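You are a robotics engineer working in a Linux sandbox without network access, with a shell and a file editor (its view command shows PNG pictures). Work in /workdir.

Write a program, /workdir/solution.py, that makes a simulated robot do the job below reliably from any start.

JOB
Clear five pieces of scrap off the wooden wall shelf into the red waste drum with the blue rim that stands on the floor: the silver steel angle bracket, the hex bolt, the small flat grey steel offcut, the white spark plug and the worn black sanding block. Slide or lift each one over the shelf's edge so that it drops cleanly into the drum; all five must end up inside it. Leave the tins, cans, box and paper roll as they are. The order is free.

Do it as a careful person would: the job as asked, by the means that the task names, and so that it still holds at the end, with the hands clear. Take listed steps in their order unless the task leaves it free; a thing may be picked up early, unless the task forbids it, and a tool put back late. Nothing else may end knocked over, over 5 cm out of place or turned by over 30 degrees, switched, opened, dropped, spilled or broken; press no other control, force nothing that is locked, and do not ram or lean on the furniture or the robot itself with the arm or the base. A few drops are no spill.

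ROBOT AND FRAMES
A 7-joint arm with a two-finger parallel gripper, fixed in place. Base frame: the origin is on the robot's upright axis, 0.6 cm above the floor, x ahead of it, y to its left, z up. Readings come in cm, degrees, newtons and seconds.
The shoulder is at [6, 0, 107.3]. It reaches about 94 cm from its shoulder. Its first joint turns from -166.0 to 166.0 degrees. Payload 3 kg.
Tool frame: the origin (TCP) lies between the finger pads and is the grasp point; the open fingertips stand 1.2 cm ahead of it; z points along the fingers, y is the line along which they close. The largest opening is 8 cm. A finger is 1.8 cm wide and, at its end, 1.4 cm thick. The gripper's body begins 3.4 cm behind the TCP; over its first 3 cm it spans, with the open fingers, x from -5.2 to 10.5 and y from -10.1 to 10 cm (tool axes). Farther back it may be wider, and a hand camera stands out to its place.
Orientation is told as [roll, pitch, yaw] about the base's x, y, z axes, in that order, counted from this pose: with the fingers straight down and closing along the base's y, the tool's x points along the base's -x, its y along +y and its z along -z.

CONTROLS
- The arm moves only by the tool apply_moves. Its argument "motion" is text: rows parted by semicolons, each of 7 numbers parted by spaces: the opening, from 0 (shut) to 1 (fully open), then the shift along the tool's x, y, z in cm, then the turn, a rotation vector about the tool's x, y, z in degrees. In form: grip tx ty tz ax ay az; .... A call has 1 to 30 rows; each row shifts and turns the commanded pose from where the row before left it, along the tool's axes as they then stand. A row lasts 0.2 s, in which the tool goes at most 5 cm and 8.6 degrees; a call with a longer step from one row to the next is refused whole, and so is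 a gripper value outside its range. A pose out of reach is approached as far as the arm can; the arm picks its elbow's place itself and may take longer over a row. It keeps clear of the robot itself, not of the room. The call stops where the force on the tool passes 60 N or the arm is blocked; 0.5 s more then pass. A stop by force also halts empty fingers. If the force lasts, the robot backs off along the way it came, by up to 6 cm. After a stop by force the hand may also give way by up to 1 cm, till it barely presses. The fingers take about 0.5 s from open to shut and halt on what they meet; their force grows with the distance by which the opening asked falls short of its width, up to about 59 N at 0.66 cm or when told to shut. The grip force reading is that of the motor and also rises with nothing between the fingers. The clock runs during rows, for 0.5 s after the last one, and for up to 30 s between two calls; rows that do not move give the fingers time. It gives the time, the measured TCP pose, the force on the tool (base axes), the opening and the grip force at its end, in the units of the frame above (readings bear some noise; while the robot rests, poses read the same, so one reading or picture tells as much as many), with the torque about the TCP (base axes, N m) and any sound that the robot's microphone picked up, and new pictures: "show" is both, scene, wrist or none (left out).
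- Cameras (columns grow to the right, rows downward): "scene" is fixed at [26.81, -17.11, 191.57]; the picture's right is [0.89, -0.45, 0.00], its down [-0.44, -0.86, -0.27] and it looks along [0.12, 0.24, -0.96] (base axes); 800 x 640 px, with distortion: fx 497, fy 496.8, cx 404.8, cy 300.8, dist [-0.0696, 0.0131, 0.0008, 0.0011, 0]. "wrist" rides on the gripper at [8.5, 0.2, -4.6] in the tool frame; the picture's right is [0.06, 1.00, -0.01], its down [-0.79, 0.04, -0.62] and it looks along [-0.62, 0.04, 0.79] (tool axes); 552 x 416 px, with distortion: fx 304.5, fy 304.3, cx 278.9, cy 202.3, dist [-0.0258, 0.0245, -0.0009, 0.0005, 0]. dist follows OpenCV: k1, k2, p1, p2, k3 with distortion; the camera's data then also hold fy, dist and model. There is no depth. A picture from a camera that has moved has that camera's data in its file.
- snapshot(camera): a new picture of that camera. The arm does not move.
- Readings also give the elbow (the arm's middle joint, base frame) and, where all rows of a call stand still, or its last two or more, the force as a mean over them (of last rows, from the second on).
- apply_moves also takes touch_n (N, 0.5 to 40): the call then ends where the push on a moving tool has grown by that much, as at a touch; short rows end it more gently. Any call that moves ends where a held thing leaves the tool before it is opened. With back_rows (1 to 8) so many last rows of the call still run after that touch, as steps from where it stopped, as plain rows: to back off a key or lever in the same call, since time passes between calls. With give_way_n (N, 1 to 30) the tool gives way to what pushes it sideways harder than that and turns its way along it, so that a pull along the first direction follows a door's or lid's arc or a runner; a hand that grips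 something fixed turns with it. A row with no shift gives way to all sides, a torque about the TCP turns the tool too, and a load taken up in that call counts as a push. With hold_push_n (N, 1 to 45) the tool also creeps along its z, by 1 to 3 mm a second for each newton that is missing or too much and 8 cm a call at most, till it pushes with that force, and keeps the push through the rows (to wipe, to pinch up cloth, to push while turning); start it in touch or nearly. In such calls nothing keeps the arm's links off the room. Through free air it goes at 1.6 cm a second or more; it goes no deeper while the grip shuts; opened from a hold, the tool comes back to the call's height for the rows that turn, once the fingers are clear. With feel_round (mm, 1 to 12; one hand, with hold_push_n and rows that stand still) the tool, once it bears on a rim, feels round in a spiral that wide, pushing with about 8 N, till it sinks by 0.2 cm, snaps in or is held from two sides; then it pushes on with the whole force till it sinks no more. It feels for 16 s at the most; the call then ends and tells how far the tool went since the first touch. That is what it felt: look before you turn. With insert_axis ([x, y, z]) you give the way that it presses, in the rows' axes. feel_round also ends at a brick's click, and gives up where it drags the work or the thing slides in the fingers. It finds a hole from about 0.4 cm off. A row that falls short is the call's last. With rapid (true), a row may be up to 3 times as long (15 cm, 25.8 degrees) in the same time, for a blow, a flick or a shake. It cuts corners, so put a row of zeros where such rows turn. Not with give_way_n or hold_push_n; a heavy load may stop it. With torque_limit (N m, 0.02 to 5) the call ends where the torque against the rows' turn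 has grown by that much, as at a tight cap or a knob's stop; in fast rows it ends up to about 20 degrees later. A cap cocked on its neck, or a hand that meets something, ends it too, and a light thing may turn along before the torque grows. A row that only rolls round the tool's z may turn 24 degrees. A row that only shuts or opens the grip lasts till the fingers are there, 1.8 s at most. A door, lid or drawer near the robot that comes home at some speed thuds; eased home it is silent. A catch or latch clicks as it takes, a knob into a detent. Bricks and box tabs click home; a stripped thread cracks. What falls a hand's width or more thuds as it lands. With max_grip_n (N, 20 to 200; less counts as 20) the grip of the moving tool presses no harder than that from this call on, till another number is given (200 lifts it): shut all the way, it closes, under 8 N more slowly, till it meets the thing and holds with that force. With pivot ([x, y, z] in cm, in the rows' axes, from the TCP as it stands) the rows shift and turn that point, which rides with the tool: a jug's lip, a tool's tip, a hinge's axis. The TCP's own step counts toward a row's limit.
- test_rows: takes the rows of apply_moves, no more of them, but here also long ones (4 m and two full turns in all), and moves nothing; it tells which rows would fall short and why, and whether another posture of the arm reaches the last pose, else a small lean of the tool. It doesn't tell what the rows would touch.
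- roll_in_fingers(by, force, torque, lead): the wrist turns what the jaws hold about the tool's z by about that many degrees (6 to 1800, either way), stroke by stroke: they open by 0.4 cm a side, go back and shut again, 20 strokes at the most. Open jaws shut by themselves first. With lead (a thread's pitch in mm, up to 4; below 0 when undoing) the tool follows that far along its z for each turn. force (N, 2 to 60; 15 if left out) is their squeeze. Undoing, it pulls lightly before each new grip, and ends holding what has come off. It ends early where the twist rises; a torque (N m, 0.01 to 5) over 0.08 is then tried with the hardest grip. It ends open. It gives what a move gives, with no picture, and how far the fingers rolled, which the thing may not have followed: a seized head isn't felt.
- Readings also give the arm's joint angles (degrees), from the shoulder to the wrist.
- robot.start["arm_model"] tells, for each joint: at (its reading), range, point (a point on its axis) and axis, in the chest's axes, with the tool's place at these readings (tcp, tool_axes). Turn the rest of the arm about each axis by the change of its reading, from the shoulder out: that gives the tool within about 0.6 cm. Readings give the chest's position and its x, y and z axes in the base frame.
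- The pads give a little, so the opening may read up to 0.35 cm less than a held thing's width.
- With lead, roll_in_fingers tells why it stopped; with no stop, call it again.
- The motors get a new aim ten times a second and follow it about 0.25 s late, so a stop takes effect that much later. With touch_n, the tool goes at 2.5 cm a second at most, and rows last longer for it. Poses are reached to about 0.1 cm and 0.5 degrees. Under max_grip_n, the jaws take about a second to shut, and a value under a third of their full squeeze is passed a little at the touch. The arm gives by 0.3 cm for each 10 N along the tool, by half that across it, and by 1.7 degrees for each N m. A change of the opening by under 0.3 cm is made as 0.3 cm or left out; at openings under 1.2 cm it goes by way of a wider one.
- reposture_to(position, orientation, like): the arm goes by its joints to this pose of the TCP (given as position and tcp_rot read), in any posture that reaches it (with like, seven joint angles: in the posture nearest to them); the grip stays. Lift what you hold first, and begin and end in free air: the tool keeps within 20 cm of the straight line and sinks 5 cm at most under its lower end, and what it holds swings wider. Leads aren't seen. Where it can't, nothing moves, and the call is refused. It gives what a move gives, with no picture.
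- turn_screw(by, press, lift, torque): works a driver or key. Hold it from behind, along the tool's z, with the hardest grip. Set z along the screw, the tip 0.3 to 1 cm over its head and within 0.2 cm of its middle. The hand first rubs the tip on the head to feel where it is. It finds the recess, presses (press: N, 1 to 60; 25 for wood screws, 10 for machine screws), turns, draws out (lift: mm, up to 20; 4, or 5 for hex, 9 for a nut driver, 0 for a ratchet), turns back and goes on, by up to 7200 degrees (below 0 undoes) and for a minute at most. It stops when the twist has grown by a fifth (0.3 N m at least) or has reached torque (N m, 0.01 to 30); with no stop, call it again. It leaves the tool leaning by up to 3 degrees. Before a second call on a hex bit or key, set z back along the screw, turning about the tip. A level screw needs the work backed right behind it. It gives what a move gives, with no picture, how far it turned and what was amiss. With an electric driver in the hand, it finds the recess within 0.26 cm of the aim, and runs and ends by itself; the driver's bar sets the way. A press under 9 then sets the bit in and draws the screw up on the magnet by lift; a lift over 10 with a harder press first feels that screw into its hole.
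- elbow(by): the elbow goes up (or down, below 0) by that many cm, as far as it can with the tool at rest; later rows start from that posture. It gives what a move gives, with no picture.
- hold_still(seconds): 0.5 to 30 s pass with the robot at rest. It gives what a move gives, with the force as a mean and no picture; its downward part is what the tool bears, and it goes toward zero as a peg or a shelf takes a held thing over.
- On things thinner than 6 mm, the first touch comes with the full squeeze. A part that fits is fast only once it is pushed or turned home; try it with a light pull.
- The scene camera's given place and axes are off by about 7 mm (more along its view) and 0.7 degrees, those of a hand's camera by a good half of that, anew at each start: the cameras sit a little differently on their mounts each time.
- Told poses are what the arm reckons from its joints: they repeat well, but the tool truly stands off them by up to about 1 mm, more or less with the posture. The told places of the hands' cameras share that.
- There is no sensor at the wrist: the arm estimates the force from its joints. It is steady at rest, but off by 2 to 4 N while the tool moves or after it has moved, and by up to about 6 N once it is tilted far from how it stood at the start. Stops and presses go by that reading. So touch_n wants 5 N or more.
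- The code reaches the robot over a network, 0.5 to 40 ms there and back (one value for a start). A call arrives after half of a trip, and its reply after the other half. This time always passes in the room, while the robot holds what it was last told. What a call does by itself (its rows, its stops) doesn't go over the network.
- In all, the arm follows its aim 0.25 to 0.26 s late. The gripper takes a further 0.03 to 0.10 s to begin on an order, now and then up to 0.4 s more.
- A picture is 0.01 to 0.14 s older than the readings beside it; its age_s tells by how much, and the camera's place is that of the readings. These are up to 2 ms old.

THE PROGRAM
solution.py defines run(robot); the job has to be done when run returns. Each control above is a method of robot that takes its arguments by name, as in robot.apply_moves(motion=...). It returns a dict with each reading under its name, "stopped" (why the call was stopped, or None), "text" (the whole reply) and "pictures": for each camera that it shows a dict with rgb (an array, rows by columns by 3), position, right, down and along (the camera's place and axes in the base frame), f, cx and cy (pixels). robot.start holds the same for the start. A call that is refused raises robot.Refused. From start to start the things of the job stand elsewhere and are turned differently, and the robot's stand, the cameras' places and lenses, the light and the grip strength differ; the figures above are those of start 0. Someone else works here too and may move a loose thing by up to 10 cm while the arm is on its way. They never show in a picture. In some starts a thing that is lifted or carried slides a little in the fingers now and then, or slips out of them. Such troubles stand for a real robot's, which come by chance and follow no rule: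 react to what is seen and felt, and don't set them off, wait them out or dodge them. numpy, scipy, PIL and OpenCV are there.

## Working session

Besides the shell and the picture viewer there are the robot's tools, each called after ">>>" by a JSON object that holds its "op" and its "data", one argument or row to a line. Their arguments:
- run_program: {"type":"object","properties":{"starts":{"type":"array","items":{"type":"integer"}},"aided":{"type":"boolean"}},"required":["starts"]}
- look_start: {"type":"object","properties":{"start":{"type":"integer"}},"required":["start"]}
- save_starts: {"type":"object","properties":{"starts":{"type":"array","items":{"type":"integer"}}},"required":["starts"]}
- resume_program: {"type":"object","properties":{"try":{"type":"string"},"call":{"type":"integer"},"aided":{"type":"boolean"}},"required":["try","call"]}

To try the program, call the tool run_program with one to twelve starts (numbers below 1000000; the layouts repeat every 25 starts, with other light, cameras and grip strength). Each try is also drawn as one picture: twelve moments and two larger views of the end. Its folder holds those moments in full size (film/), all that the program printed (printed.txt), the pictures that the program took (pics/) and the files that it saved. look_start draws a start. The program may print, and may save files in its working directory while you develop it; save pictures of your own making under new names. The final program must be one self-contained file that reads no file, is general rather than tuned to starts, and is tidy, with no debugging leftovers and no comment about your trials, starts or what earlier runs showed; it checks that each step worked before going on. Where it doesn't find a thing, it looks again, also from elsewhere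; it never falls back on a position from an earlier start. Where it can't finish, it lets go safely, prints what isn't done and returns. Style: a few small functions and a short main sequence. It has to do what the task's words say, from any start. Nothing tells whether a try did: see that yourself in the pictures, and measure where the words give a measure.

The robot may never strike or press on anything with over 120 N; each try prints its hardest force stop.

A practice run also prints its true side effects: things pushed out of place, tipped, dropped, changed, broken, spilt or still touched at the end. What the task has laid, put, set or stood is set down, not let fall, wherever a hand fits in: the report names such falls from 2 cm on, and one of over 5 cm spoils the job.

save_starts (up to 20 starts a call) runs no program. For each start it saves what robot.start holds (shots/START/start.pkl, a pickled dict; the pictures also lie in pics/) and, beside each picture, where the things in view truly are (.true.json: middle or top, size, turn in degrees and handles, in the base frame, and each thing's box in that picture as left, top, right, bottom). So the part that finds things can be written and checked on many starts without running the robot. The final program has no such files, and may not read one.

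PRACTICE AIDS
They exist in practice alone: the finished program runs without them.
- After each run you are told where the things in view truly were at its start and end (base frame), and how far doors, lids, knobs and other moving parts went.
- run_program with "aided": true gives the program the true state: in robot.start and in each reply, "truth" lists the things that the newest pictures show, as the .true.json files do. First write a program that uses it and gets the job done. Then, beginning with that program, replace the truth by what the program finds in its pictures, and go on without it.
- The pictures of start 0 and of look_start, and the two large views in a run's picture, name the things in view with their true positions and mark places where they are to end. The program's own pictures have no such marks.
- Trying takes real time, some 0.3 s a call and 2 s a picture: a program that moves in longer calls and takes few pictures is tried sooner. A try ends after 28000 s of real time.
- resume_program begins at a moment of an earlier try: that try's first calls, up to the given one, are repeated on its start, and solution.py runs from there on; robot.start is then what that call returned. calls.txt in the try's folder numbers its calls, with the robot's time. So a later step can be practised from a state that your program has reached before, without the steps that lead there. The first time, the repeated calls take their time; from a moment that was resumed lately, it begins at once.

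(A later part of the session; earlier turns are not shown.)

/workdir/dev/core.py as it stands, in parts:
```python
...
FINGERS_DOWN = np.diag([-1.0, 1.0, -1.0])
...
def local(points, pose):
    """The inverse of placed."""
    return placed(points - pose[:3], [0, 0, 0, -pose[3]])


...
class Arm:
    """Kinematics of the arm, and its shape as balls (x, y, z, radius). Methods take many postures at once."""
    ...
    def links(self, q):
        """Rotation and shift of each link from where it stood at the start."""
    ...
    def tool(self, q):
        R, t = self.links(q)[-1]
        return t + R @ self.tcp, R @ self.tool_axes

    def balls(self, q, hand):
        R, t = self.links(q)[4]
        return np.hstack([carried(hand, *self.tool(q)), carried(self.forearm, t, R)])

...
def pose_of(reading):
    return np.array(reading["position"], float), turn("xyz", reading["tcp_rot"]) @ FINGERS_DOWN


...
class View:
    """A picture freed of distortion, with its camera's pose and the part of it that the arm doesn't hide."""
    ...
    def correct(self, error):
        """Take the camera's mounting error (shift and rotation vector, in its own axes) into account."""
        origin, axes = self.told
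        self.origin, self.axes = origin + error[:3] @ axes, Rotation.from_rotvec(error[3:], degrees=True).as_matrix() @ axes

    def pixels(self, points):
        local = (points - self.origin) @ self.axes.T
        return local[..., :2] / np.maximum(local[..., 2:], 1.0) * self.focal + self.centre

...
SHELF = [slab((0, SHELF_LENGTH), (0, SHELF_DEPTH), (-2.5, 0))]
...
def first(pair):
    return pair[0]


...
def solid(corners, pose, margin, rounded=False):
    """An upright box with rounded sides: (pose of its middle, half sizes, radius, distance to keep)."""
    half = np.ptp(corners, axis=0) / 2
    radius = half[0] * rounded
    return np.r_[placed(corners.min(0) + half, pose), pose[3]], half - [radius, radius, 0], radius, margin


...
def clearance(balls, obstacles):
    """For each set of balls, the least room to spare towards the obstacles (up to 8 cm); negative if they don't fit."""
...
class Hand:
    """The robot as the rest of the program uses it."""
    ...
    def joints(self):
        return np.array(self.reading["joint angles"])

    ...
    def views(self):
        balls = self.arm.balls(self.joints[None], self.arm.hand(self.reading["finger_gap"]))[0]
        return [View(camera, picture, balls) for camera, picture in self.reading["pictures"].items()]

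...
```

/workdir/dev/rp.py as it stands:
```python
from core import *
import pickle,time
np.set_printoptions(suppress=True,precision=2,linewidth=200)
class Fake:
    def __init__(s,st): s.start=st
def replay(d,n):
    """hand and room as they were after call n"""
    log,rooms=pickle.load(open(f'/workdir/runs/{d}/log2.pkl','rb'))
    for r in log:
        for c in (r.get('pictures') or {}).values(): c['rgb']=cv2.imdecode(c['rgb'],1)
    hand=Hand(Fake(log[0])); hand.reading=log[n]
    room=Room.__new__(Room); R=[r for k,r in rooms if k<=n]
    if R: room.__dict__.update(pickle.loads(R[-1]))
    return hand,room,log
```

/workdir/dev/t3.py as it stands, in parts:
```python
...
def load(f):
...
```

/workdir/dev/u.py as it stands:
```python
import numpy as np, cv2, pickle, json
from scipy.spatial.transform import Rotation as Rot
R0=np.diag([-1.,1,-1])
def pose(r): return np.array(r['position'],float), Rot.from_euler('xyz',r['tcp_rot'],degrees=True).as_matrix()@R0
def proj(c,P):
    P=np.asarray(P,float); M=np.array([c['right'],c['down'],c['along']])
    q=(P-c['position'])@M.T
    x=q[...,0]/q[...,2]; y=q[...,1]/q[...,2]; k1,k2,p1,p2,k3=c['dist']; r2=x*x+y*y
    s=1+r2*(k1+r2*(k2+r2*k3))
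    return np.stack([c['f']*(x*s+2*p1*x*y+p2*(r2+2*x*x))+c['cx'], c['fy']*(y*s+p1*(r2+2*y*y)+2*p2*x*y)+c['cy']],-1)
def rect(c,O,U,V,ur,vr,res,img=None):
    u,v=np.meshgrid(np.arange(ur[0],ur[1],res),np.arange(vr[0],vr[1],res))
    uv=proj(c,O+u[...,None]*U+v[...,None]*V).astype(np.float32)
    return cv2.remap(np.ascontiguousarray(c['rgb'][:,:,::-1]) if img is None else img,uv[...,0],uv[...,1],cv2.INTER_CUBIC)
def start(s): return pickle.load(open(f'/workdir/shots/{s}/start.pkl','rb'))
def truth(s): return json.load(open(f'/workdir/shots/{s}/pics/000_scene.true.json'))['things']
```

```bash
cd /workdir; grep -h "thud" runs/011_start3/printed.txt runs/011_start2/printed.txt runs/011_start12/printed.txt| cut -c1-120; cat > solution.py <<'EOF'
def run(robot):
    robot.apply_moves(motion=";".join(["0 0 0 -3 0 0 0"]*8))
    r=robot.apply_moves(motion="1 0 0 0 0 0 0;1 0 0 0 0 0 0;1 0 0 0 0 0 0"); print(r['position'],r.get('heard'))
    r=robot.hold_still(seconds=2); print(r.get('heard'))
EOF
```

```text
 c30 t73.7 rows3  [110.15 -29.76 -18.44] F [-0.1, -0.1, -0.9] gap 8.01 0.0  [('heard', 'thud, thud')]
 c46 t106.7 rows3  [110.21 -29.8  -18.33] F [0.6, 0.8, -1.0] gap 8.01 0.0  [('heard', 'thud')]
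 c60 t135.7 rows3  [110.19 -29.87 -18.39] F [0.2, -0.5, -1.3] gap 7.96 0.0  [('heard', 'thud')]
 c74 t173.5 rows3  [110.17 -29.96 -18.46] F [-0.7, -0.5, -0.3] gap 7.98 0.1  [('heard', 'thud')]
 c102 t244.6 rows3  [110.06 -29.62 -18.4 ] F [-0.9, -0.3, -0.8] gap 7.96 0.0  [('heard', 'thud')]
 c33 t77.9 rows3  [117.75 -41.5  -13.67] F [0.3, 0.1, 1.6] gap 7.99 0.1  [('heard', 'thud')]
 c49 t107.8 rows3  [117.6  -41.57 -13.7 ] F [0.2, 0.3, 2.6] gap 7.99 0.1  [('heard', 'thud')]
 c66 t146.6 rows3  [117.61 -41.56 -13.63] F [-1.2, 0.6, 1.7] gap 7.99 0.1  [('heard', 'thud')]
 c82 t179.6 rows3  [117.62 -41.45 -13.68] F [0.9, 0.4, 0.3] gap 7.99 0.0  [('heard', 'thud, thud, thud')]
 c106 t233.7 rows3  [117.61 -41.64 -13.68] F [0.3, 0.8, 1.6] gap 7.99 0.1  [('heard', 'thud, thud, thud')]
 c30 t71.9 rows3  [109.37 -30.06 -13.84] F [-2.4, 0.1, 0.4] gap 7.99 0.0  [('heard', 'thud')]
 c48 t107.7 rows3  [109.37 -30.11 -13.9 ] F [-1.8, 0.1, 0.3] gap 7.99 0.1  [('heard', 'thud')]
```

>>> {"op": "resume_program", "data": {
  "try": "011_start9",
  "call": 57,
  "aided": true
}}

```text
start 9: the program ran to its end; ended at 137 s after 3 calls; force stops 0; side effects: plug was dropped, not set down; picture: runs/014_start9/film.png
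truly, at the start (base frame, cm): steel bracket middle [74.6, 23.0, 94.3], turned 10.0 degrees; waste drum middle [50.9, -9.9, 27.8], turned 104.0 degrees; hex bolt middle [62.5, 25.2, 92.6], turned -31.0 degrees; steel offcut middle [59.1, 35.8, 91.9], turned -161.0 degrees; spark plug middle [46.0, 36.7, 92.6], turned -47.0 degrees; sanding block middle [31.4, 71.8, 93.5], turned 55.0 degrees
truly, at the end (base frame, cm): steel bracket middle [74.6, 23.0, 94.3], turned 10.0 degrees; waste drum middle [50.9, -9.9, 27.8], turned 104.0 degrees; hex bolt middle [47.8, -8.2, 2.6], turned 140.0 degrees; steel offcut middle [63.7, -1.6, 0.7], turned 18.0 degrees; spark plug middle [54.3, -11.6, 1.3], turned -51.0 degrees; sanding block middle [31.4, 71.8, 93.5], turned 55.0 degrees
[51.12, -9.75, 95.23] thud
None
```

```bash
cd /workdir; sed -n 64,74p runs/011_start9/printed.txt | cut -c1-150; cat > solution.py <<'EOF'
def run(robot):
    r=robot.hold_still(seconds=2); print(r.get('heard'))
EOF
```

```text
STEP t0.4 spark plug cost 2.7 at [-1.11  0.02  1.49] tilt [29.  5.] spin 10 gap 3.2  way [(78, 0, 6), (77, 0, 6)]
 c49 t113.1 rows2  [77.4  -0.12  6.54] F [0.8, 0.2, -0.8] gap 3.19 0.0  
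 c50 t116.0 rows12 {'touch_n': 10} [76.93  2.77  1.98] F [-1.5, 1.0, -1.3] gap 3.19 0.1  
 c51 t118.2 rows15 {'touch_n': 6} [76.95  2.71  1.54] F [-1.3, 1.4, -0.3] gap 3.19 0.1 stopped in row 9: TOUCH 
 c52 t119.2 rows2  [76.95  2.73  1.54] F [-1.1, 1.5, -0.9] gap 3.19 0.0  
 c53 t120.5 rows3  [76.95  2.73  1.54] F [-1.1, 1.4, -0.8] gap 1.06 22.1  
 c54 t122.6 rows8  [77.33 -0.12  6.56] F [0.2, 0.9, -2.1] gap 1.06 21.8  
 c55 t125.0 rows9  [ 95.99 -12.07   7.24] F [0.1, 0.3, -1.8] gap 1.06 22.2  
 c56 t127.3 rows9  [114.69 -23.93   7.92] F [-0.5, 1.5, -1.6] gap 1.06 21.7  
 c57 t130.0 rows11  [114.75 -23.79 -20.62] F [-0.2, 0.6, -0.9] gap 1.06 22.3  
 c58 t131.9 rows3  [114.75 -23.8  -20.63] F [-0.2, 0.6, -0.6] gap 7.96 0.0  [('heard', 'thud')]
```

>>> {"op": "resume_program", "data": {
  "try": "011_start9",
  "call": 57
}}

```text
start 9: the program ran to its end; ended at 133 s after 1 calls; force stops 0; side effects: plug is still touched; picture: runs/015_start9/film.png
truly, at the start (base frame, cm): steel bracket middle [74.6, 23.0, 94.3], turned 10.0 degrees; waste drum middle [50.9, -9.9, 27.8], turned 104.0 degrees; hex bolt middle [62.5, 25.2, 92.6], turned -31.0 degrees; steel offcut middle [59.1, 35.8, 91.9], turned -161.0 degrees; spark plug middle [46.0, 36.7, 92.6], turned -47.0 degrees; sanding block middle [31.4, 71.8, 93.5], turned 55.0 degrees
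truly, at the end (base frame, cm): steel bracket middle [74.6, 23.0, 94.3], turned 10.0 degrees; waste drum middle [50.9, -9.9, 27.8], turned 104.0 degrees; hex bolt middle [47.8, -8.2, 2.6], turned 140.0 degrees; steel offcut middle [63.7, -1.6, 0.7], turned 18.0 degrees; spark plug middle [51.7, -9.2, 69.9], turned -89.0 degrees; sanding block middle [31.4, 71.8, 93.5], turned 55.0 degrees
None
```

```bash
cd /workdir; cat > solution.py <<'EOF'
def run(robot):
    robot.apply_moves(motion=";".join(["0 0 0 -3 0 0 0"]*4+["0 0 0 0 8 0 0"]*5))
    r=robot.apply_moves(motion="1 0 0 0 0 0 0;1 0 0 0 0 0 0;1 0 0 0 0 0 0"); print(r['position'],r.get('heard'))
    r=robot.hold_still(seconds=2); print(r.get('heard'),[t for t in r['truth'] if 'plug' in t['name']])
EOF
```

```text
(no output)
```

>>> {"op": "resume_program", "data": {
  "try": "011_start9",
  "call": 57,
  "aided": true
}}

```text
start 9: the program ran to its end; ended at 138 s after 3 calls; force stops 0; side effects: none; picture: runs/016_start9/film.png
truly, at the start (base frame, cm): steel bracket middle [74.6, 23.0, 94.3], turned 10.0 degrees; waste drum middle [50.9, -9.9, 27.8], turned 104.0 degrees; hex bolt middle [62.5, 25.2, 92.6], turned -31.0 degrees; steel offcut middle [59.1, 35.8, 91.9], turned -161.0 degrees; spark plug middle [46.0, 36.7, 92.6], turned -47.0 degrees; sanding block middle [31.4, 71.8, 93.5], turned 55.0 degrees
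truly, at the end (base frame, cm): steel bracket middle [74.6, 23.0, 94.3], turned 10.0 degrees; waste drum middle [50.9, -9.9, 27.8], turned 104.0 degrees; hex bolt middle [47.8, -8.2, 2.6], turned 140.0 degrees; steel offcut middle [63.7, -1.6, 0.7], turned 18.0 degrees; spark plug middle [62.4, -10.9, 1.3], turned -96.0 degrees; sanding block middle [31.4, 71.8, 93.5], turned 55.0 degrees
[51.17, -9.76, 83.21] thud, thud
None [{'name': 'spark plug', 'centre': [62.4, -10.9, 1.3], 'size': [1.9, 1.6, 8.3], 'yaw': -96.0, 'tilt': 93, 'foot_top_z': [-0.1, 2.8]}]
```

>>> {"op": "resume_program", "data": {
  "try": "011_start9",
  "call": 43,
  "aided": true
}}

```text
start 9: the program ran to its end; ended at 109 s after 3 calls; force stops 0; side effects: none; picture: runs/017_start9/film.png
truly, at the start (base frame, cm): steel bracket middle [74.6, 23.0, 94.3], turned 10.0 degrees; waste drum middle [50.9, -9.9, 27.8], turned 104.0 degrees; hex bolt middle [62.5, 25.2, 92.6], turned -31.0 degrees; steel offcut middle [59.1, 35.8, 91.9], turned -161.0 degrees; spark plug middle [46.0, 36.7, 92.6], turned -47.0 degrees; sanding block middle [31.4, 71.8, 93.5], turned 55.0 degrees
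truly, at the end (base frame, cm): steel bracket middle [74.6, 23.0, 94.3], turned 10.0 degrees; waste drum middle [50.9, -9.9, 27.8], turned 104.0 degrees; hex bolt middle [47.0, -6.9, 2.6], turned 111.0 degrees; steel offcut middle [59.2, 2.8, 0.7], turned -133.0 degrees; spark plug middle [46.0, 36.7, 92.6], turned -47.0 degrees; sanding block middle [31.4, 71.8, 93.5], turned 55.0 degrees
[51.1, -9.68, 83.21] thud, thud
None [{'name': 'spark plug', 'centre': [46.0, 36.7, 92.6], 'size': [1.9, 1.6, 8.3], 'yaw': -47.0, 'tilt': 93, 'foot_top_z': [91.1, 94.0]}]
```

```bash
cd /workdir/dev; cat > drops.py <<'EOF'
import pickle,sys,glob,numpy as np
N=('spark plug','steel offcut','hex bolt','steel bracket','sanding block')
for d in sys.argv[1:]:
  for f in sorted(glob.glob(f'/workdir/runs/{d}/log2.pkl')):
    log,_=pickle.load(open(f,'rb')); last={}; first={}
    for i,r in enumerate(log):
        for t in r.get('truth') or []:
            n=t['name']
            if n in N:
                first.setdefault(n,t)
                if n in last and last[n]['centre'][2]>40 and t['centre'][2]<40:
                    a=last[n]; print(f.split('/')[3],i,n,'dxy %.1f'%np.hypot(*(np.array(t['centre'])-a['centre'])[:2]),'tilt',first[n]['tilt'],a['tilt'],t['tilt'],'yaw',a['yaw'],t['yaw'],r.get('heard'),'z',t['centre'][2])
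                last[n]=t
EOF
python3 drops.py '010*' '011*'
```

```text
010_start3 33 hex bolt dxy 12.9 tilt 98 98 98 yaw -69.0 101.0 thud, thud z 1.7
010_start3 46 steel bracket dxy 8.9 tilt 0 23 0 yaw -14.0 -12.0 thud, thud z 3.4
010_start3 65 steel offcut dxy 11.1 tilt 0 1 170 yaw -13.0 -95.0 thud z 1.5
010_start3 77 spark plug dxy 10.1 tilt 93 120 93 yaw -87.0 23.0 thud, thud z 1.7
011_start12 30 steel bracket dxy 4.1 tilt 0 0 0 yaw -174.0 -140.0 thud z 2.8
011_start12 48 spark plug dxy 3.0 tilt 93 73 93 yaw -132.0 -118.0 thud z 1.1
011_start2 33 spark plug dxy 1.4 tilt 93 85 93 yaw -54.0 179.0 thud z 0.9
011_start2 49 steel bracket dxy 6.9 tilt 0 0 90 yaw -15.0 152.0 thud z 2.3
011_start2 66 sanding block dxy 8.8 tilt 0 21 111 yaw -134.0 14.0 thud z 6.5
011_start2 82 hex bolt dxy 3.8 tilt 98 138 98 yaw -71.0 -107.0 thud, thud, thud z 1.0
011_start2 106 steel offcut dxy 9.8 tilt 0 0 180 yaw -15.0 155.0 thud, thud, thud z 0.3
011_start3 30 hex bolt dxy 12.0 tilt 98 98 98 yaw -68.0 110.0 thud, thud z 1.7
011_start3 46 steel offcut dxy 14.6 tilt 0 10 180 yaw -28.0 51.0 thud z 1.0
011_start3 60 steel bracket dxy 11.7 tilt 0 63 90 yaw -14.0 -6.0 thud z 3.1
011_start3 74 spark plug dxy 2.6 tilt 93 123 93 yaw -90.0 133.0 thud z 1.7
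011_start3 102 sanding block dxy 12.1 tilt 0 0 180 yaw -163.0 -174.0 thud z 2.6
011_start5 30 steel offcut dxy 0.3 tilt 0 0 0 yaw 71.0 69.0 thud, thud z 0.9
011_start8 29 steel offcut dxy 0.6 tilt 0 1 0 yaw -92.0 -94.0 thud z 1.9
011_start9 29 hex bolt dxy 2.3 tilt 98 89 0 yaw -140.0 112.0 thud, thud z 2.6
011_start9 44 steel offcut dxy 15.9 tilt 0 20 180 yaw -148.0 18.0 thud z 0.7
011_start9 58 spark plug dxy 2.5 tilt 93 64 93 yaw -83.0 157.0 thud z 1.3
011_start9 76 steel bracket dxy 35.8 tilt 0 1 72 yaw 8.0 27.0 thud z 9.3
```

```bash
cd /workdir; cat > solution.py <<'EOF'
def run(robot):
    robot.apply_moves(motion=";".join(["0 0 0 -3 0 0 0"]*4))
    r=robot.apply_moves(motion="1 0 0 0 0 0 0;1 0 0 0 0 0 0;1 0 0 0 0 0 0"); print(r['position'],r.get('heard'))
    r=robot.hold_still(seconds=2)
EOF
```

```text
(no output)
```

>>> {"op": "resume_program", "data": {
  "try": "011_start9",
  "call": 57
}}

```text
start 9: the program ran to its end; ended at 136 s after 3 calls; force stops 0; side effects: plug was dropped, not set down; picture: runs/018_start9/film.png
truly, at the start (base frame, cm): steel bracket middle [74.6, 23.0, 94.3], turned 10.0 degrees; waste drum middle [50.9, -9.9, 27.8], turned 104.0 degrees; hex bolt middle [62.5, 25.2, 92.6], turned -31.0 degrees; steel offcut middle [59.1, 35.8, 91.9], turned -161.0 degrees; spark plug middle [46.0, 36.7, 92.6], turned -47.0 degrees; sanding block middle [31.4, 71.8, 93.5], turned 55.0 degrees
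truly, at the end (base frame, cm): steel bracket middle [74.6, 23.0, 94.3], turned 10.0 degrees; waste drum middle [50.9, -9.9, 27.8], turned 104.0 degrees; hex bolt middle [47.5, -8.1, 2.6], turned 138.0 degrees; steel offcut middle [63.7, -1.6, 0.7], turned 18.0 degrees; spark plug middle [49.9, -7.1, 1.3], turned 175.0 degrees; sanding block middle [31.4, 71.8, 93.5], turned 55.0 degrees
[51.18, -9.7, 83.22] thud
```

```bash
cd /workdir; cat > solution.py <<'EOF'
def run(robot):
    robot.apply_moves(motion=";".join(["0 0 0 3 0 0 0"]*8))
    r=robot.apply_moves(motion="1 0 0 0 0 0 0;1 0 0 0 0 0 0;1 0 0 0 0 0 0"); print(r['position'],r.get('heard'),r['joint angles'])
    r=robot.hold_still(seconds=2)
EOF
```

```text
(no output)
```

>>> {"op": "resume_program", "data": {
  "try": "011_start9",
  "call": 57
}}

```text
start 9: the program ran to its end; ended at 137 s after 3 calls; force stops 0; side effects: none; picture: runs/019_start9/film.png
truly, at the start (base frame, cm): steel bracket middle [74.6, 23.0, 94.3], turned 10.0 degrees; waste drum middle [50.9, -9.9, 27.8], turned 104.0 degrees; hex bolt middle [62.5, 25.2, 92.6], turned -31.0 degrees; steel offcut middle [59.1, 35.8, 91.9], turned -161.0 degrees; spark plug middle [46.0, 36.7, 92.6], turned -47.0 degrees; sanding block middle [31.4, 71.8, 93.5], turned 55.0 degrees
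truly, at the end (base frame, cm): steel bracket middle [74.6, 23.0, 94.3], turned 10.0 degrees; waste drum middle [50.9, -9.9, 27.8], turned 104.0 degrees; hex bolt middle [47.8, -8.2, 2.6], turned 140.0 degrees; steel offcut middle [63.7, -1.6, 0.7], turned 18.0 degrees; spark plug middle [53.2, -11.1, 1.3], turned 158.0 degrees; sanding block middle [31.4, 71.8, 93.5], turned 55.0 degrees
[51.35, -9.64, 47.23] thud [-11.4, 76.2, 1.5, 108.7, 12.1, -5.4, -72.2]
```

```bash
cd /workdir; cat > solution.py <<'EOF'
def run(robot):
    robot.apply_moves(motion=";".join(["0 0 0 -3 0 0 0"]*20))
    r=robot.apply_moves(motion="1 0 0 0 0 0 0;1 0 0 0 0 0 0;1 0 0 0 0 0 0"); print(r['position'],r.get('heard'))
    r=robot.hold_still(seconds=2); print([t for t in r['truth'] if t['centre'][2]<40])
EOF
```

```text
(no output)
```

>>> {"op": "resume_program", "data": {
  "try": "011_start9",
  "call": 43,
  "aided": true
}}

```text
start 9: the program ran to its end; ended at 110 s after 3 calls; force stops 0; side effects: none; picture: runs/020_start9/film.png
truly, at the start (base frame, cm): steel bracket middle [74.6, 23.0, 94.3], turned 10.0 degrees; waste drum middle [50.9, -9.9, 27.8], turned 104.0 degrees; hex bolt middle [62.5, 25.2, 92.6], turned -31.0 degrees; steel offcut middle [59.1, 35.8, 91.9], turned -161.0 degrees; spark plug middle [46.0, 36.7, 92.6], turned -47.0 degrees; sanding block middle [31.4, 71.8, 93.5], turned 55.0 degrees
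truly, at the end (base frame, cm): steel bracket middle [74.6, 23.0, 94.3], turned 10.0 degrees; waste drum middle [50.9, -9.9, 27.8], turned 104.0 degrees; hex bolt middle [48.1, -8.9, 2.6], turned 112.0 degrees; steel offcut middle [56.9, -0.9, 0.7], turned -139.0 degrees; spark plug middle [46.0, 36.7, 92.6], turned -47.0 degrees; sanding block middle [31.4, 71.8, 93.5], turned 55.0 degrees
[51.17, -9.71, 131.23] thud, thud
[{'name': 'waste drum', 'centre': [50.9, -9.9, 27.8], 'size': [39.0, 38.1, 56.1], 'yaw': 104.0, 'tilt': 0, 'foot_top_z': [-0.2, 55.9]}, {'name': 'hex bolt', 'centre': [48.1, -8.9, 2.6], 'size': [2.1, 2.4, 4.0], 'yaw': 112.0, 'tilt': 0, 'foot_top_z': [0.6, 4.6]}, {'name': 'steel offcut', 'centre': [56.9, -0.9, 0.7], 'size': [4.9, 1.9, 0.3], 'yaw': -139.0, 'tilt': 180, 'foot_top_z': [0.6, 0.8]}]
```

>>> {"op": "resume_program", "data": {
  "try": "011_start5",
  "call": 29,
  "aided": true
}}

```text
start 5: the program ran to its end; ended at 77 s after 3 calls; force stops 0; side effects: steel offcut was dropped, not set down; picture: runs/021_start5/film.png
truly, at the start (base frame, cm): steel bracket middle [68.6, 18.3, 94.5], turned 90.0 degrees; waste drum middle [59.6, 0.9, 27.9], turned 61.0 degrees; hex bolt middle [57.3, 20.8, 92.9], turned -24.0 degrees; steel offcut middle [52.6, 18.4, 92.2], turned 72.0 degrees; spark plug middle [40.7, 31.9, 92.8], turned -41.0 degrees; sanding block middle [16.2, 59.7, 93.7], turned -117.0 degrees; seam sealer tin middle [41.6, 46.2, 99.0], turned -73.0 degrees; zinc spray can middle [31.2, 65.9, 102.0], turned -67.0 degrees; combination spanner middle [42.1, 65.7, 128.0], turned 50.0 degrees; combination spanner middle [38.0, 69.3, 128.5], turned -129.0 degrees; combination spanner middle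 [33.8, 72.9, 129.0], turned -132.0 degrees; cavity wax can middle [51.9, 53.3, 102.0], turned -15.0 degrees; combination spanner middle [29.7, 76.5, 129.5], turned 140.0 degrees; abrasive discs box middle [60.5, 39.2, 105.5], turned -28.0 degrees; combination spanner middle [25.5, 80.1, 129.9], turned -41.0 degrees
truly, at the end (base frame, cm): steel bracket middle [68.6, 18.3, 94.5], turned 90.0 degrees; waste drum middle [59.6, 0.9, 27.9], turned 61.0 degrees; hex bolt middle [57.3, 20.8, 92.9], turned -24.0 degrees; steel offcut middle [55.8, -3.1, 0.9], turned 0.0 degrees; spark plug middle [40.7, 31.9, 92.8], turned -41.0 degrees; sanding block middle [16.2, 59.7, 93.7], turned -117.0 degrees; masking paper roll middle [85.1, 20.2, 128.0], turned -45.0 degrees
[56.14, -3.31, 131.38] thud, thud
[{'name': 'waste drum', 'centre': [59.6, 0.9, 27.9], 'size': [35.4, 34.5, 55.8], 'yaw': 61.0, 'tilt': 0, 'foot_top_z': [0.0, 55.8]}, {'name': 'steel offcut', 'centre': [55.8, -3.1, 0.9], 'size': [4.7, 1.9, 0.3], 'yaw': 0.0, 'tilt': 180, 'foot_top_z': [0.8, 1.1]}]
```

```bash
cd /workdir
cd dev; python3 - <<'EOF'
from rp import *
hand,room,log=replay('011_start5',44)
arm=hand.arm
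for i in (29,40,41,42,43): 
    q=np.array([log[i]['joint angles']]); b=arm.balls(q,arm.hand(6))[0]
    c=np.array([clearance(x[None,None],[solid(SHELF[0],room.shelf,0)])[0] for x in b])
    print(i,q,c.argmin()-len(b),c.min(),local(b[c.argmin(),:3],room.shelf),log[i]['wrist_torque'])
print(log[43]['text'])
print(arm.points,arm.axes,arm.tcp)
ims=[]
for n in (44,17,5):
  hand.reading=log[n]
  for v in hand.views():
    if v.camera=='scene':
        im=v.rgb[:,:,::-1].copy(); v.correct(room.errors['scene'])
        for b in arm.balls(hand.joints[None],np.zeros((0,4)))[0]:
            cv2.circle(im,tuple(v.pixels(b[:3]).astype(int)),int(b[3]*v.focal[0]/((b[:3]-v.origin)@v.axes[2])),(0,255,0),1)
        ims.append(im[:560,50:650])
cv2.imwrite('../pics/sheet.png',np.hstack(ims))
EOF
```

```text
29 [[  2.7  36.3  -4.2 131.7  13.   12.4 -85.1]] -5 3.511690430776401 [100.81 -10.51  -0.02] [-0.02, -0.01, -0.14]
40 [[ 77.9  11.5   3.9 116.4  -1.2  52.6  19.7]] -65 5.316656176457786 [36.88  5.5   6.02] [-0.2, -0.17, -0.07]
41 [[ 60.7 -46.3 -15.3 153.6 -11.6  72.   -6.1]] -66 8.0 [ 71.93 -12.84  17.26] [0.0, -0.13, -0.17]
42 [[ 62.1  -7.1 -65.1 133.   -8.8  50.1 -54. ]] -66 8.0 [108.33 -13.48   7.4 ] [-0.08, -0.17, -0.05]
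43 [[  30.9   40.5  -28.4  129.6   54.2   22.7 -100.2]] -5 -0.28911139870849123 [103.5   -6.67   0.77] [-0.06, -0.18, -0.09]
t: 102.9
position: [55.03, -4.3, 72.16]
tcp_rot: [0.4, 0.0, 56.6]
contact_force: [-0.9, 0.9, 0.1]
wrist_torque: [-0.06, -0.18, -0.09]
finger_gap: 6.12
gripper_force: 57.9
joint angles: [30.9, 40.5, -28.4, 129.6, 54.2, 22.7, -100.2]
elbow: [30.41, 10.01, 126.62]
joints allow a turn about the tool's z of: [230.0, -190.0]
the forearm leant on something, up to 94 N
chest position: [-0.01, -0.01, 107.31]
chest axes: [[1.0, 0.0, 0.0], [0.0, 1.0, 0.0], [0.0, 0.0, 1.0]]
stops so far: 1
stopped in row 11: the arm was blocked; the commanded pose is now the measured one
[[  5.99  -0.01 107.31]
 [  5.99  -0.01 107.31]
 [  4.43 -14.39 135.41]
 [  6.88  -7.43 139.1 ]
 [ 18.34  30.07 141.45]
 [ 18.34  30.07 141.45]
 [ 20.75  38.53 130.75]] [[ 0.    0.    1.  ]
 [-0.99  0.11  0.  ]
 [-0.05 -0.45  0.89]
 [-0.95  0.29  0.09]
 [ 0.27  0.95 -0.15]
 [-0.96  0.27 -0.  ]
 [ 0.   -0.   -1.  ]] [ 20.75  38.53 120.75]
```

View /workdir/pics/sheet.png

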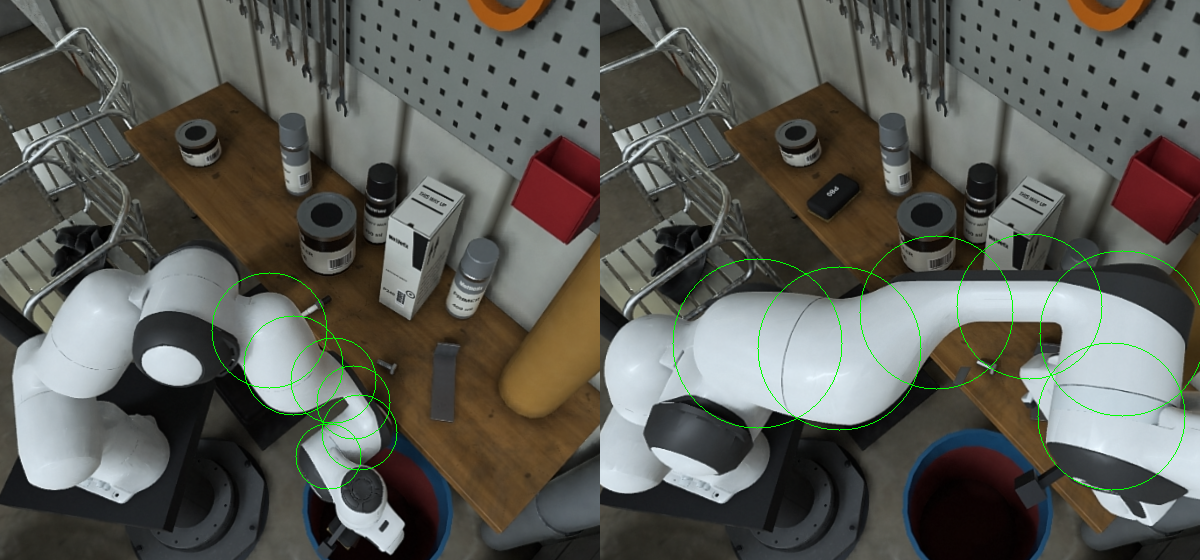

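```bash
cd /workdir/dev; cat > held.py <<'EOF'
from core import *
import pickle,sys,glob
np.set_printoptions(suppress=True,precision=1,linewidth=200)
N=('spark plug','steel offcut','hex bolt','steel bracket','sanding block')
for d in sys.argv[1:]:
  for f in sorted(glob.glob(f'/workdir/runs/{d}/log2.pkl')):
    log,_=pickle.load(open(f,'rb')); H={}
    for i,r in enumerate(log):
        if 'position' not in r: continue
        p,R=pose_of(r)
        for t in r.get('truth') or []:
            if t['name'] in N and r['gripper_force']>10 and r['finger_gap']>.15 and np.linalg.norm(p-t['centre'])<8:
                H.setdefault(t['name'],[]).append((r['t'],(t['centre']-p)@R,r['gripper_force']))
    for n,h in H.items(): print(f.split('/')[3],n,'F%.0f'%h[0][2],h[0][1],' '.join('%.0fs:%.1f'%(t-h[0][0],np.linalg.norm(x-h[0][1])) for t,x,_ in h[1:9]))
EOF
python3 held.py '010*' '011*'
```

```text
010_start3 hex bolt F35 [0.4 0.  0.5] 14s:0.4 16s:0.4 21s:0.3
010_start3 steel bracket F35 [-4.3  0.   0.4] 3s:0.1 9s:0.3
010_start3 steel offcut F35 [-0.1 -0.   1.1] 2s:0.1 8s:0.1
010_start3 spark plug F35 [3.  0.  2.7] 2s:0.1 9s:0.1 10s:0.1
010_start3 sanding block F34 [-1.1  0.   0.7] 2s:0.0 4s:0.1
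011_start12 steel bracket F42 [ 0.2 -6.7  1.3] 2s:0.1 3s:0.1 5s:0.1 7s:0.0 10s:0.1
011_start12 spark plug F42 [0.9 0.  1. ] 2s:0.1 5s:0.1 7s:0.1 10s:0.1
011_start2 spark plug F67 [1.6 0.  0.5] 2s:0.0 6s:0.1 8s:0.0 11s:0.1
011_start2 steel bracket F67 [ 1.  -0.1 -1.3] 2s:0.1 3s:0.1 5s:0.0 8s:0.1 10s:0.1
011_start2 sanding block F66 [-3.8  0.   1.9] 2s:0.1 6s:0.1 9s:0.1 10s:0.1 13s:0.1 16s:0.1
011_start2 hex bolt F67 [-1.   0.   0.2] 2s:0.1 3s:0.1 6s:0.1 8s:0.1 11s:0.1
011_start2 steel offcut F67 [-0.2 -0.   1.2] 2s:0.0 3s:0.1 5s:0.0 8s:0.1 10s:0.1
011_start3 hex bolt F35 [-0.1  0.   0.5] 2s:0.1 5s:0.1 8s:0.1
011_start3 steel bracket F35 [-3.7 -6.2 -0.6] 30s:6.3 33s:7.0 34s:7.1 36s:7.6 38s:7.8 40s:7.8
011_start3 steel offcut F35 [0.3 0.1 1.2] 3s:0.1 4s:0.1 6s:0.1 8s:0.1 11s:0.1
011_start3 spark plug F35 [2.9 0.  2.6] 2s:0.1 5s:0.1 8s:0.1 10s:0.1
011_start3 sanding block F34 [ 0.1 -0.1  0.2] 2s:0.1 3s:0.1 6s:0.1 9s:0.1 11s:0.1 13s:0.1 16s:0.1 18s:0.1
011_start5 hex bolt F61 [-3.9 -3.8  0.4] 2s:5.1 60s:10.3 61s:10.3 66s:5.2
011_start5 steel offcut F61 [-0.3  0.1  1.1] 2s:0.1 4s:0.1 7s:0.1
011_start5 sanding block F61 [0.2 0.  0.3] 2s:0.0 6s:0.1 9s:0.2 13s:0.2 14s:0.2 17s:0.1 19s:0.2 21s:0.2
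011_start5 spark plug F58 [0.9 0.1 5.9] 7s:5.6
011_start8 hex bolt F65 [ 1.6 -7.   0.6] 
011_start8 steel offcut F65 [ 2.8 -0.1  1.2] 2s:0.1 5s:0.1 8s:0.0
011_start9 hex bolt F22 [0.7 0.4 0.6] 2s:0.2 6s:0.1 8s:0.1
011_start9 steel offcut F22 [ 0.9 -0.1  1.2] 2s:0.1 3s:0.1 6s:0.2 8s:0.1 11s:0.1
011_start9 spark plug F22 [-0.7  0.1  1.2] 2s:0.1 4s:0.1 7s:0.2 10s:0.1
011_start9 steel bracket F22 [ 1.1 -0.1 -1.3] 2s:0.1
```

```bash
cd /workdir/dev; cat core.py - > ../solution.py <<'EOF'

def run(robot):
    import pickle
    hand=Hand(robot); arm=hand.arm; L=[robot.start]
    for q in ([-60,-15,0,115,20,60,-120],[-58,45,0,120,0,15,-60]):
        p,R=arm.tool(np.array([q],float))
        r=robot.reposture_to(position=list(p[0]),orientation=list(Rotation.from_matrix(R[0]@FINGERS_DOWN).as_euler('xyz',degrees=True)),like=q)
        print(r['t'],r['joint angles'],r['position'],p[0].round(2)); L.append(r)
    print(r['text'])
    pickle.dump(L,open('log.pkl','wb'))
EOF
```

```text
(no output)
```

>>> {"op": "run_program", "data": {
  "starts": [3],
  "aided": true
}}

```text
start 3: the program ran to its end; ended at 7 s after 2 calls; force stops 0; side effects: none; picture: runs/022_start3/film.png
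truly, at the start (base frame, cm): steel bracket middle [73.5, -40.7, 94.6], turned -7.0 degrees; waste drum middle [26.4, -43.5, 29.0], turned -60.0 degrees; hex bolt middle [61.8, -29.0, 92.9], turned -79.0 degrees; steel offcut middle [73.1, -33.6, 92.2], turned -41.0 degrees; spark plug middle [67.3, -8.4, 92.9], turned -86.0 degrees; sanding block middle [80.6, 31.5, 93.8], turned -169.0 degrees; zinc spray can middle [71.6, 20.7, 102.1], turned -28.0 degrees; seam sealer tin middle [63.8, 4.2, 99.1], turned -133.0 degrees; combination spanner middle [84.0, 18.8, 128.6], turned -176.0 degrees; combination spanner middle [83.8, 24.3, 129.0], turned -179.0 degrees; combination spanner middle [84.3, 13.3, 128.1], turned 3.0 degrees; combination spanner middle [83.5, 29.8, 129.5], turned 94.0 degrees; combination spanner middle [83.3, 35.3, 130.0], turned -88.0 degrees; cavity wax can middle [78.5, -1.5, 102.1], turned -126.0 degrees; combination spanner middle [83.0, 40.8, 130.5], turned 168.0 degrees; stone chip tin middle [65.0, 49.5, 95.6], turned -59.0 degrees
truly, at the end (base frame, cm): steel bracket middle [73.5, -40.7, 94.6], turned -7.0 degrees; waste drum middle [26.4, -43.5, 29.0], turned -60.0 degrees; hex bolt middle [61.8, -29.0, 92.9], turned -79.0 degrees; steel offcut middle [73.1, -33.6, 92.2], turned -41.0 degrees; spark plug middle [67.3, -8.4, 92.9], turned -86.0 degrees; sanding block middle [80.6, 31.5, 93.8], turned -169.0 degrees
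4.0 [-56.4, -15.1, -3.1, 115.1, 18.9, 59.4, -119.3] [37.25, -44.96, 125.9] [ 37.26 -44.93 125.8 ]
6.6 [-57.1, 45.0, -0.7, 120.0, 1.1, 15.0, -60.6] [35.11, -46.54, 68.18] [ 35.08 -46.56  68.18]
t: 6.6
position: [35.11, -46.54, 68.18]
tcp_rot: [-0.1, 0.2, 2.0]
contact_force: [-0.7, -0.8, -0.9]
wrist_torque: [0.19, -0.2, -0.09]
finger_gap: 8.01
gripper_force: 0.0
joint angles: [-57.1, 45.0, -0.7, 120.0, 1.1, 15.0, -60.6]
elbow: [21.21, -23.71, 123.8]
chest position: [-0.01, -0.01, 107.32]
chest axes: [[1.0, -0.0001, 0.0], [0.0001, 1.0, 0.0], [0.0, 0.0, 1.0]]
```

```bash
cd /workdir/dev; ls ../runs/022_start3/film; cat ../runs/022_start3/calls.txt | cut -c1-100; python3 - <<'EOF'
from core import *
import pickle,glob
L=pickle.load(open('../runs/022_start3/log.pkl','rb')); arm=Arm(L[0])
v=View('scene',L[0]['pictures']['scene'],[])
Q=[np.array(r['joint angles']) for r in L]
path=np.vstack([np.linspace(Q[0],Q[1],21),np.linspace(Q[1],Q[2],21)])
R,t=arm.links(path)[-1]; top=t+R@(arm.points[6]+[0,0,16.])
Re,te=arm.links(path)[3]; el=te+Re@arm.points[3]
I=[]
for f in sorted(glob.glob('../runs/022_start3/film/*'))[:12]:
    pic=dict(L[0]['pictures']['scene']); pic['rgb']=cv2.resize(cv2.imread(f),(800,640)); im=View('scene',pic,[]).rgb.copy()
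    for P,c in ((top,(0,255,0)),(el,(0,0,255))):
        for x in v.pixels(P): cv2.circle(im,tuple(x.astype(int)),3,c,-1)
    I.append(cv2.resize(im[:600,:600],None,fx=.6,fy=.6,interpolation=cv2.INTER_AREA))
cv2.imwrite('../pics/sheet.png',np.vstack([np.hstack(I[i:i+4]) for i in (0,4,8)]))
EOF
```

```text
00_0s.png
01_0s.png
02_0s.png
03_7s.png
04_7s.png
05_7s.png
06_7s.png
07_7s.png
08_7s.png
09_7s.png
10_7s.png
11_7s.png
1 4.0 s reposture_to
2 6.6 s reposture_to
```

View /workdir/pics/sheet.png

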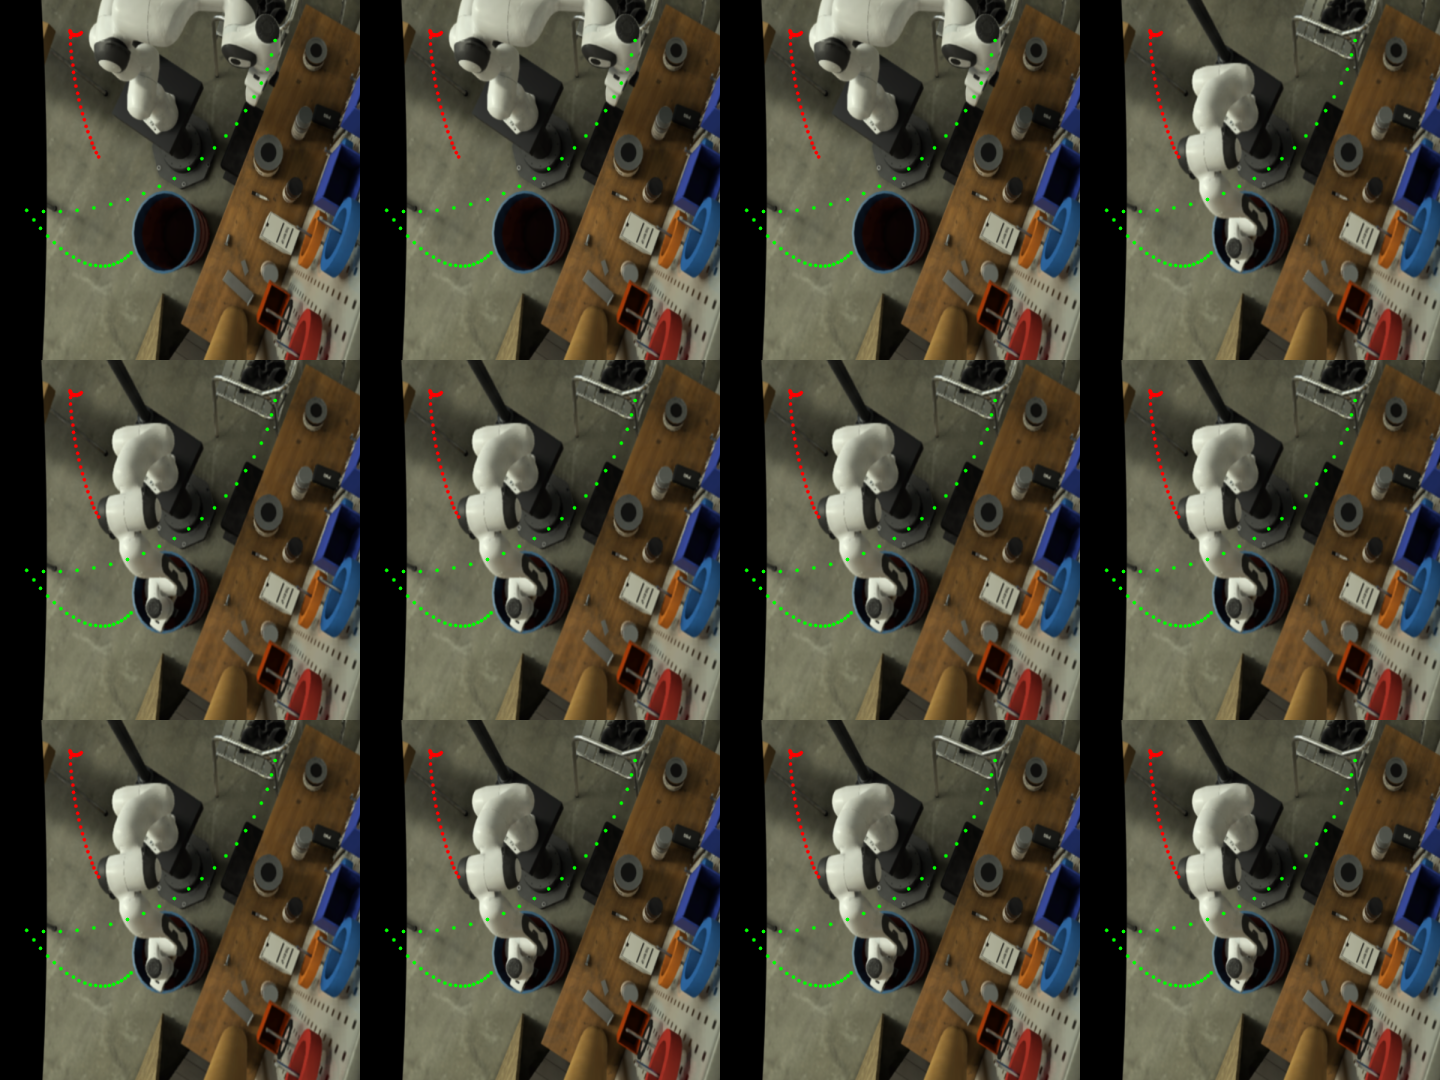

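```bash
cd /workdir/dev; python3 - <<'EOF'
from u import *
import collections
np.set_printoptions(suppress=True,precision=1,linewidth=200)
C=np.array([start(s)['pictures']['scene']['position'] for s in range(100)]); print('scene cam',C.min(0),C.max(0))
P=np.array([start(s)['position'] for s in range(100)]); print('start',P.min(0),P.max(0))
T=collections.defaultdict(collections.Counter)
for s in range(100):
    for t in truth(s): T[t['name']][t['tilt']]+=1
print({k:dict(v) for k,v in T.items()})
I=[]
for s in (3,5,13,9):
    c=start(s)['pictures']['scene']; im=rect(c,np.array([0,0,74.]),np.array([1.,0,0]),np.array([0,-1.,0]),(-40,40),(-40,40),.25)
    im=cv2.convertScaleAbs(im,alpha=2)
    for k in range(0,320,40): im[k,::4]=(0,255,0); im[::4,k]=(0,255,0)
    I.append(im)
cv2.imwrite('../pics/sheet.png',np.hstack(I))
EOF
grep -n "STEP\|REFRESH" ../runs/011_start8/printed.txt | head -4 | cut -c1-200
```

```text
scene cam [ -2.7 -45.1 179. ] [ 90.3  71.  232.3]
start [ 13.1 -44.4 114.5] [ 55.4  52.2 126. ]
{'steel bracket': {0: 100}, 'waste drum': {0: 100}, 'hex bolt': {98: 100}, 'steel offcut': {0: 100}, 'spark plug': {93: 100}, 'sanding block': {0: 100}, 'seam sealer tin': {0: 64}, 'cavity wax can': {0: 46}, 'abrasive discs box': {0: 49}, 'primer can': {0: 35}, 'zinc spray can': {0: 39}, 'combination spanner': {90: 131}, 'stone chip tin': {0: 8}, 'masking paper roll': {0: 7}, 'drive belt': {90: 4}, 'masking tape roll': {90: 14}, 'rubber seal': {90: 2}}
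26:STEP t0.4 spark plug cost 0.0 at [ 1.05 -0.    1.35] tilt [0. 0.] spin 59 gap 3.4  way [(97, -25, 26), (93, -1, 6)]
29:REFRESH t0.1 ['spark plug d=[ 0.05  2.87 -8.74] agree 0.60 err [  1.85 -17.31]']
30:STEP t0.5 spark plug cost 0.1 at [ 1.05 -0.    1.35] tilt [0. 0.] spin 50 gap 3.4  way [(93, -1, 6), (91, 1, 6)]
40:STEP t0.3 sanding block cost 0.3 at [0.  0.  1.8] tilt [0. 0.] spin -65 gap 8.0  way [(121, -13, -21), (121, -13, 8), (87, -11, 18), (66, -5, 18), (39, 4, 15), (39, 4, 7)]
```

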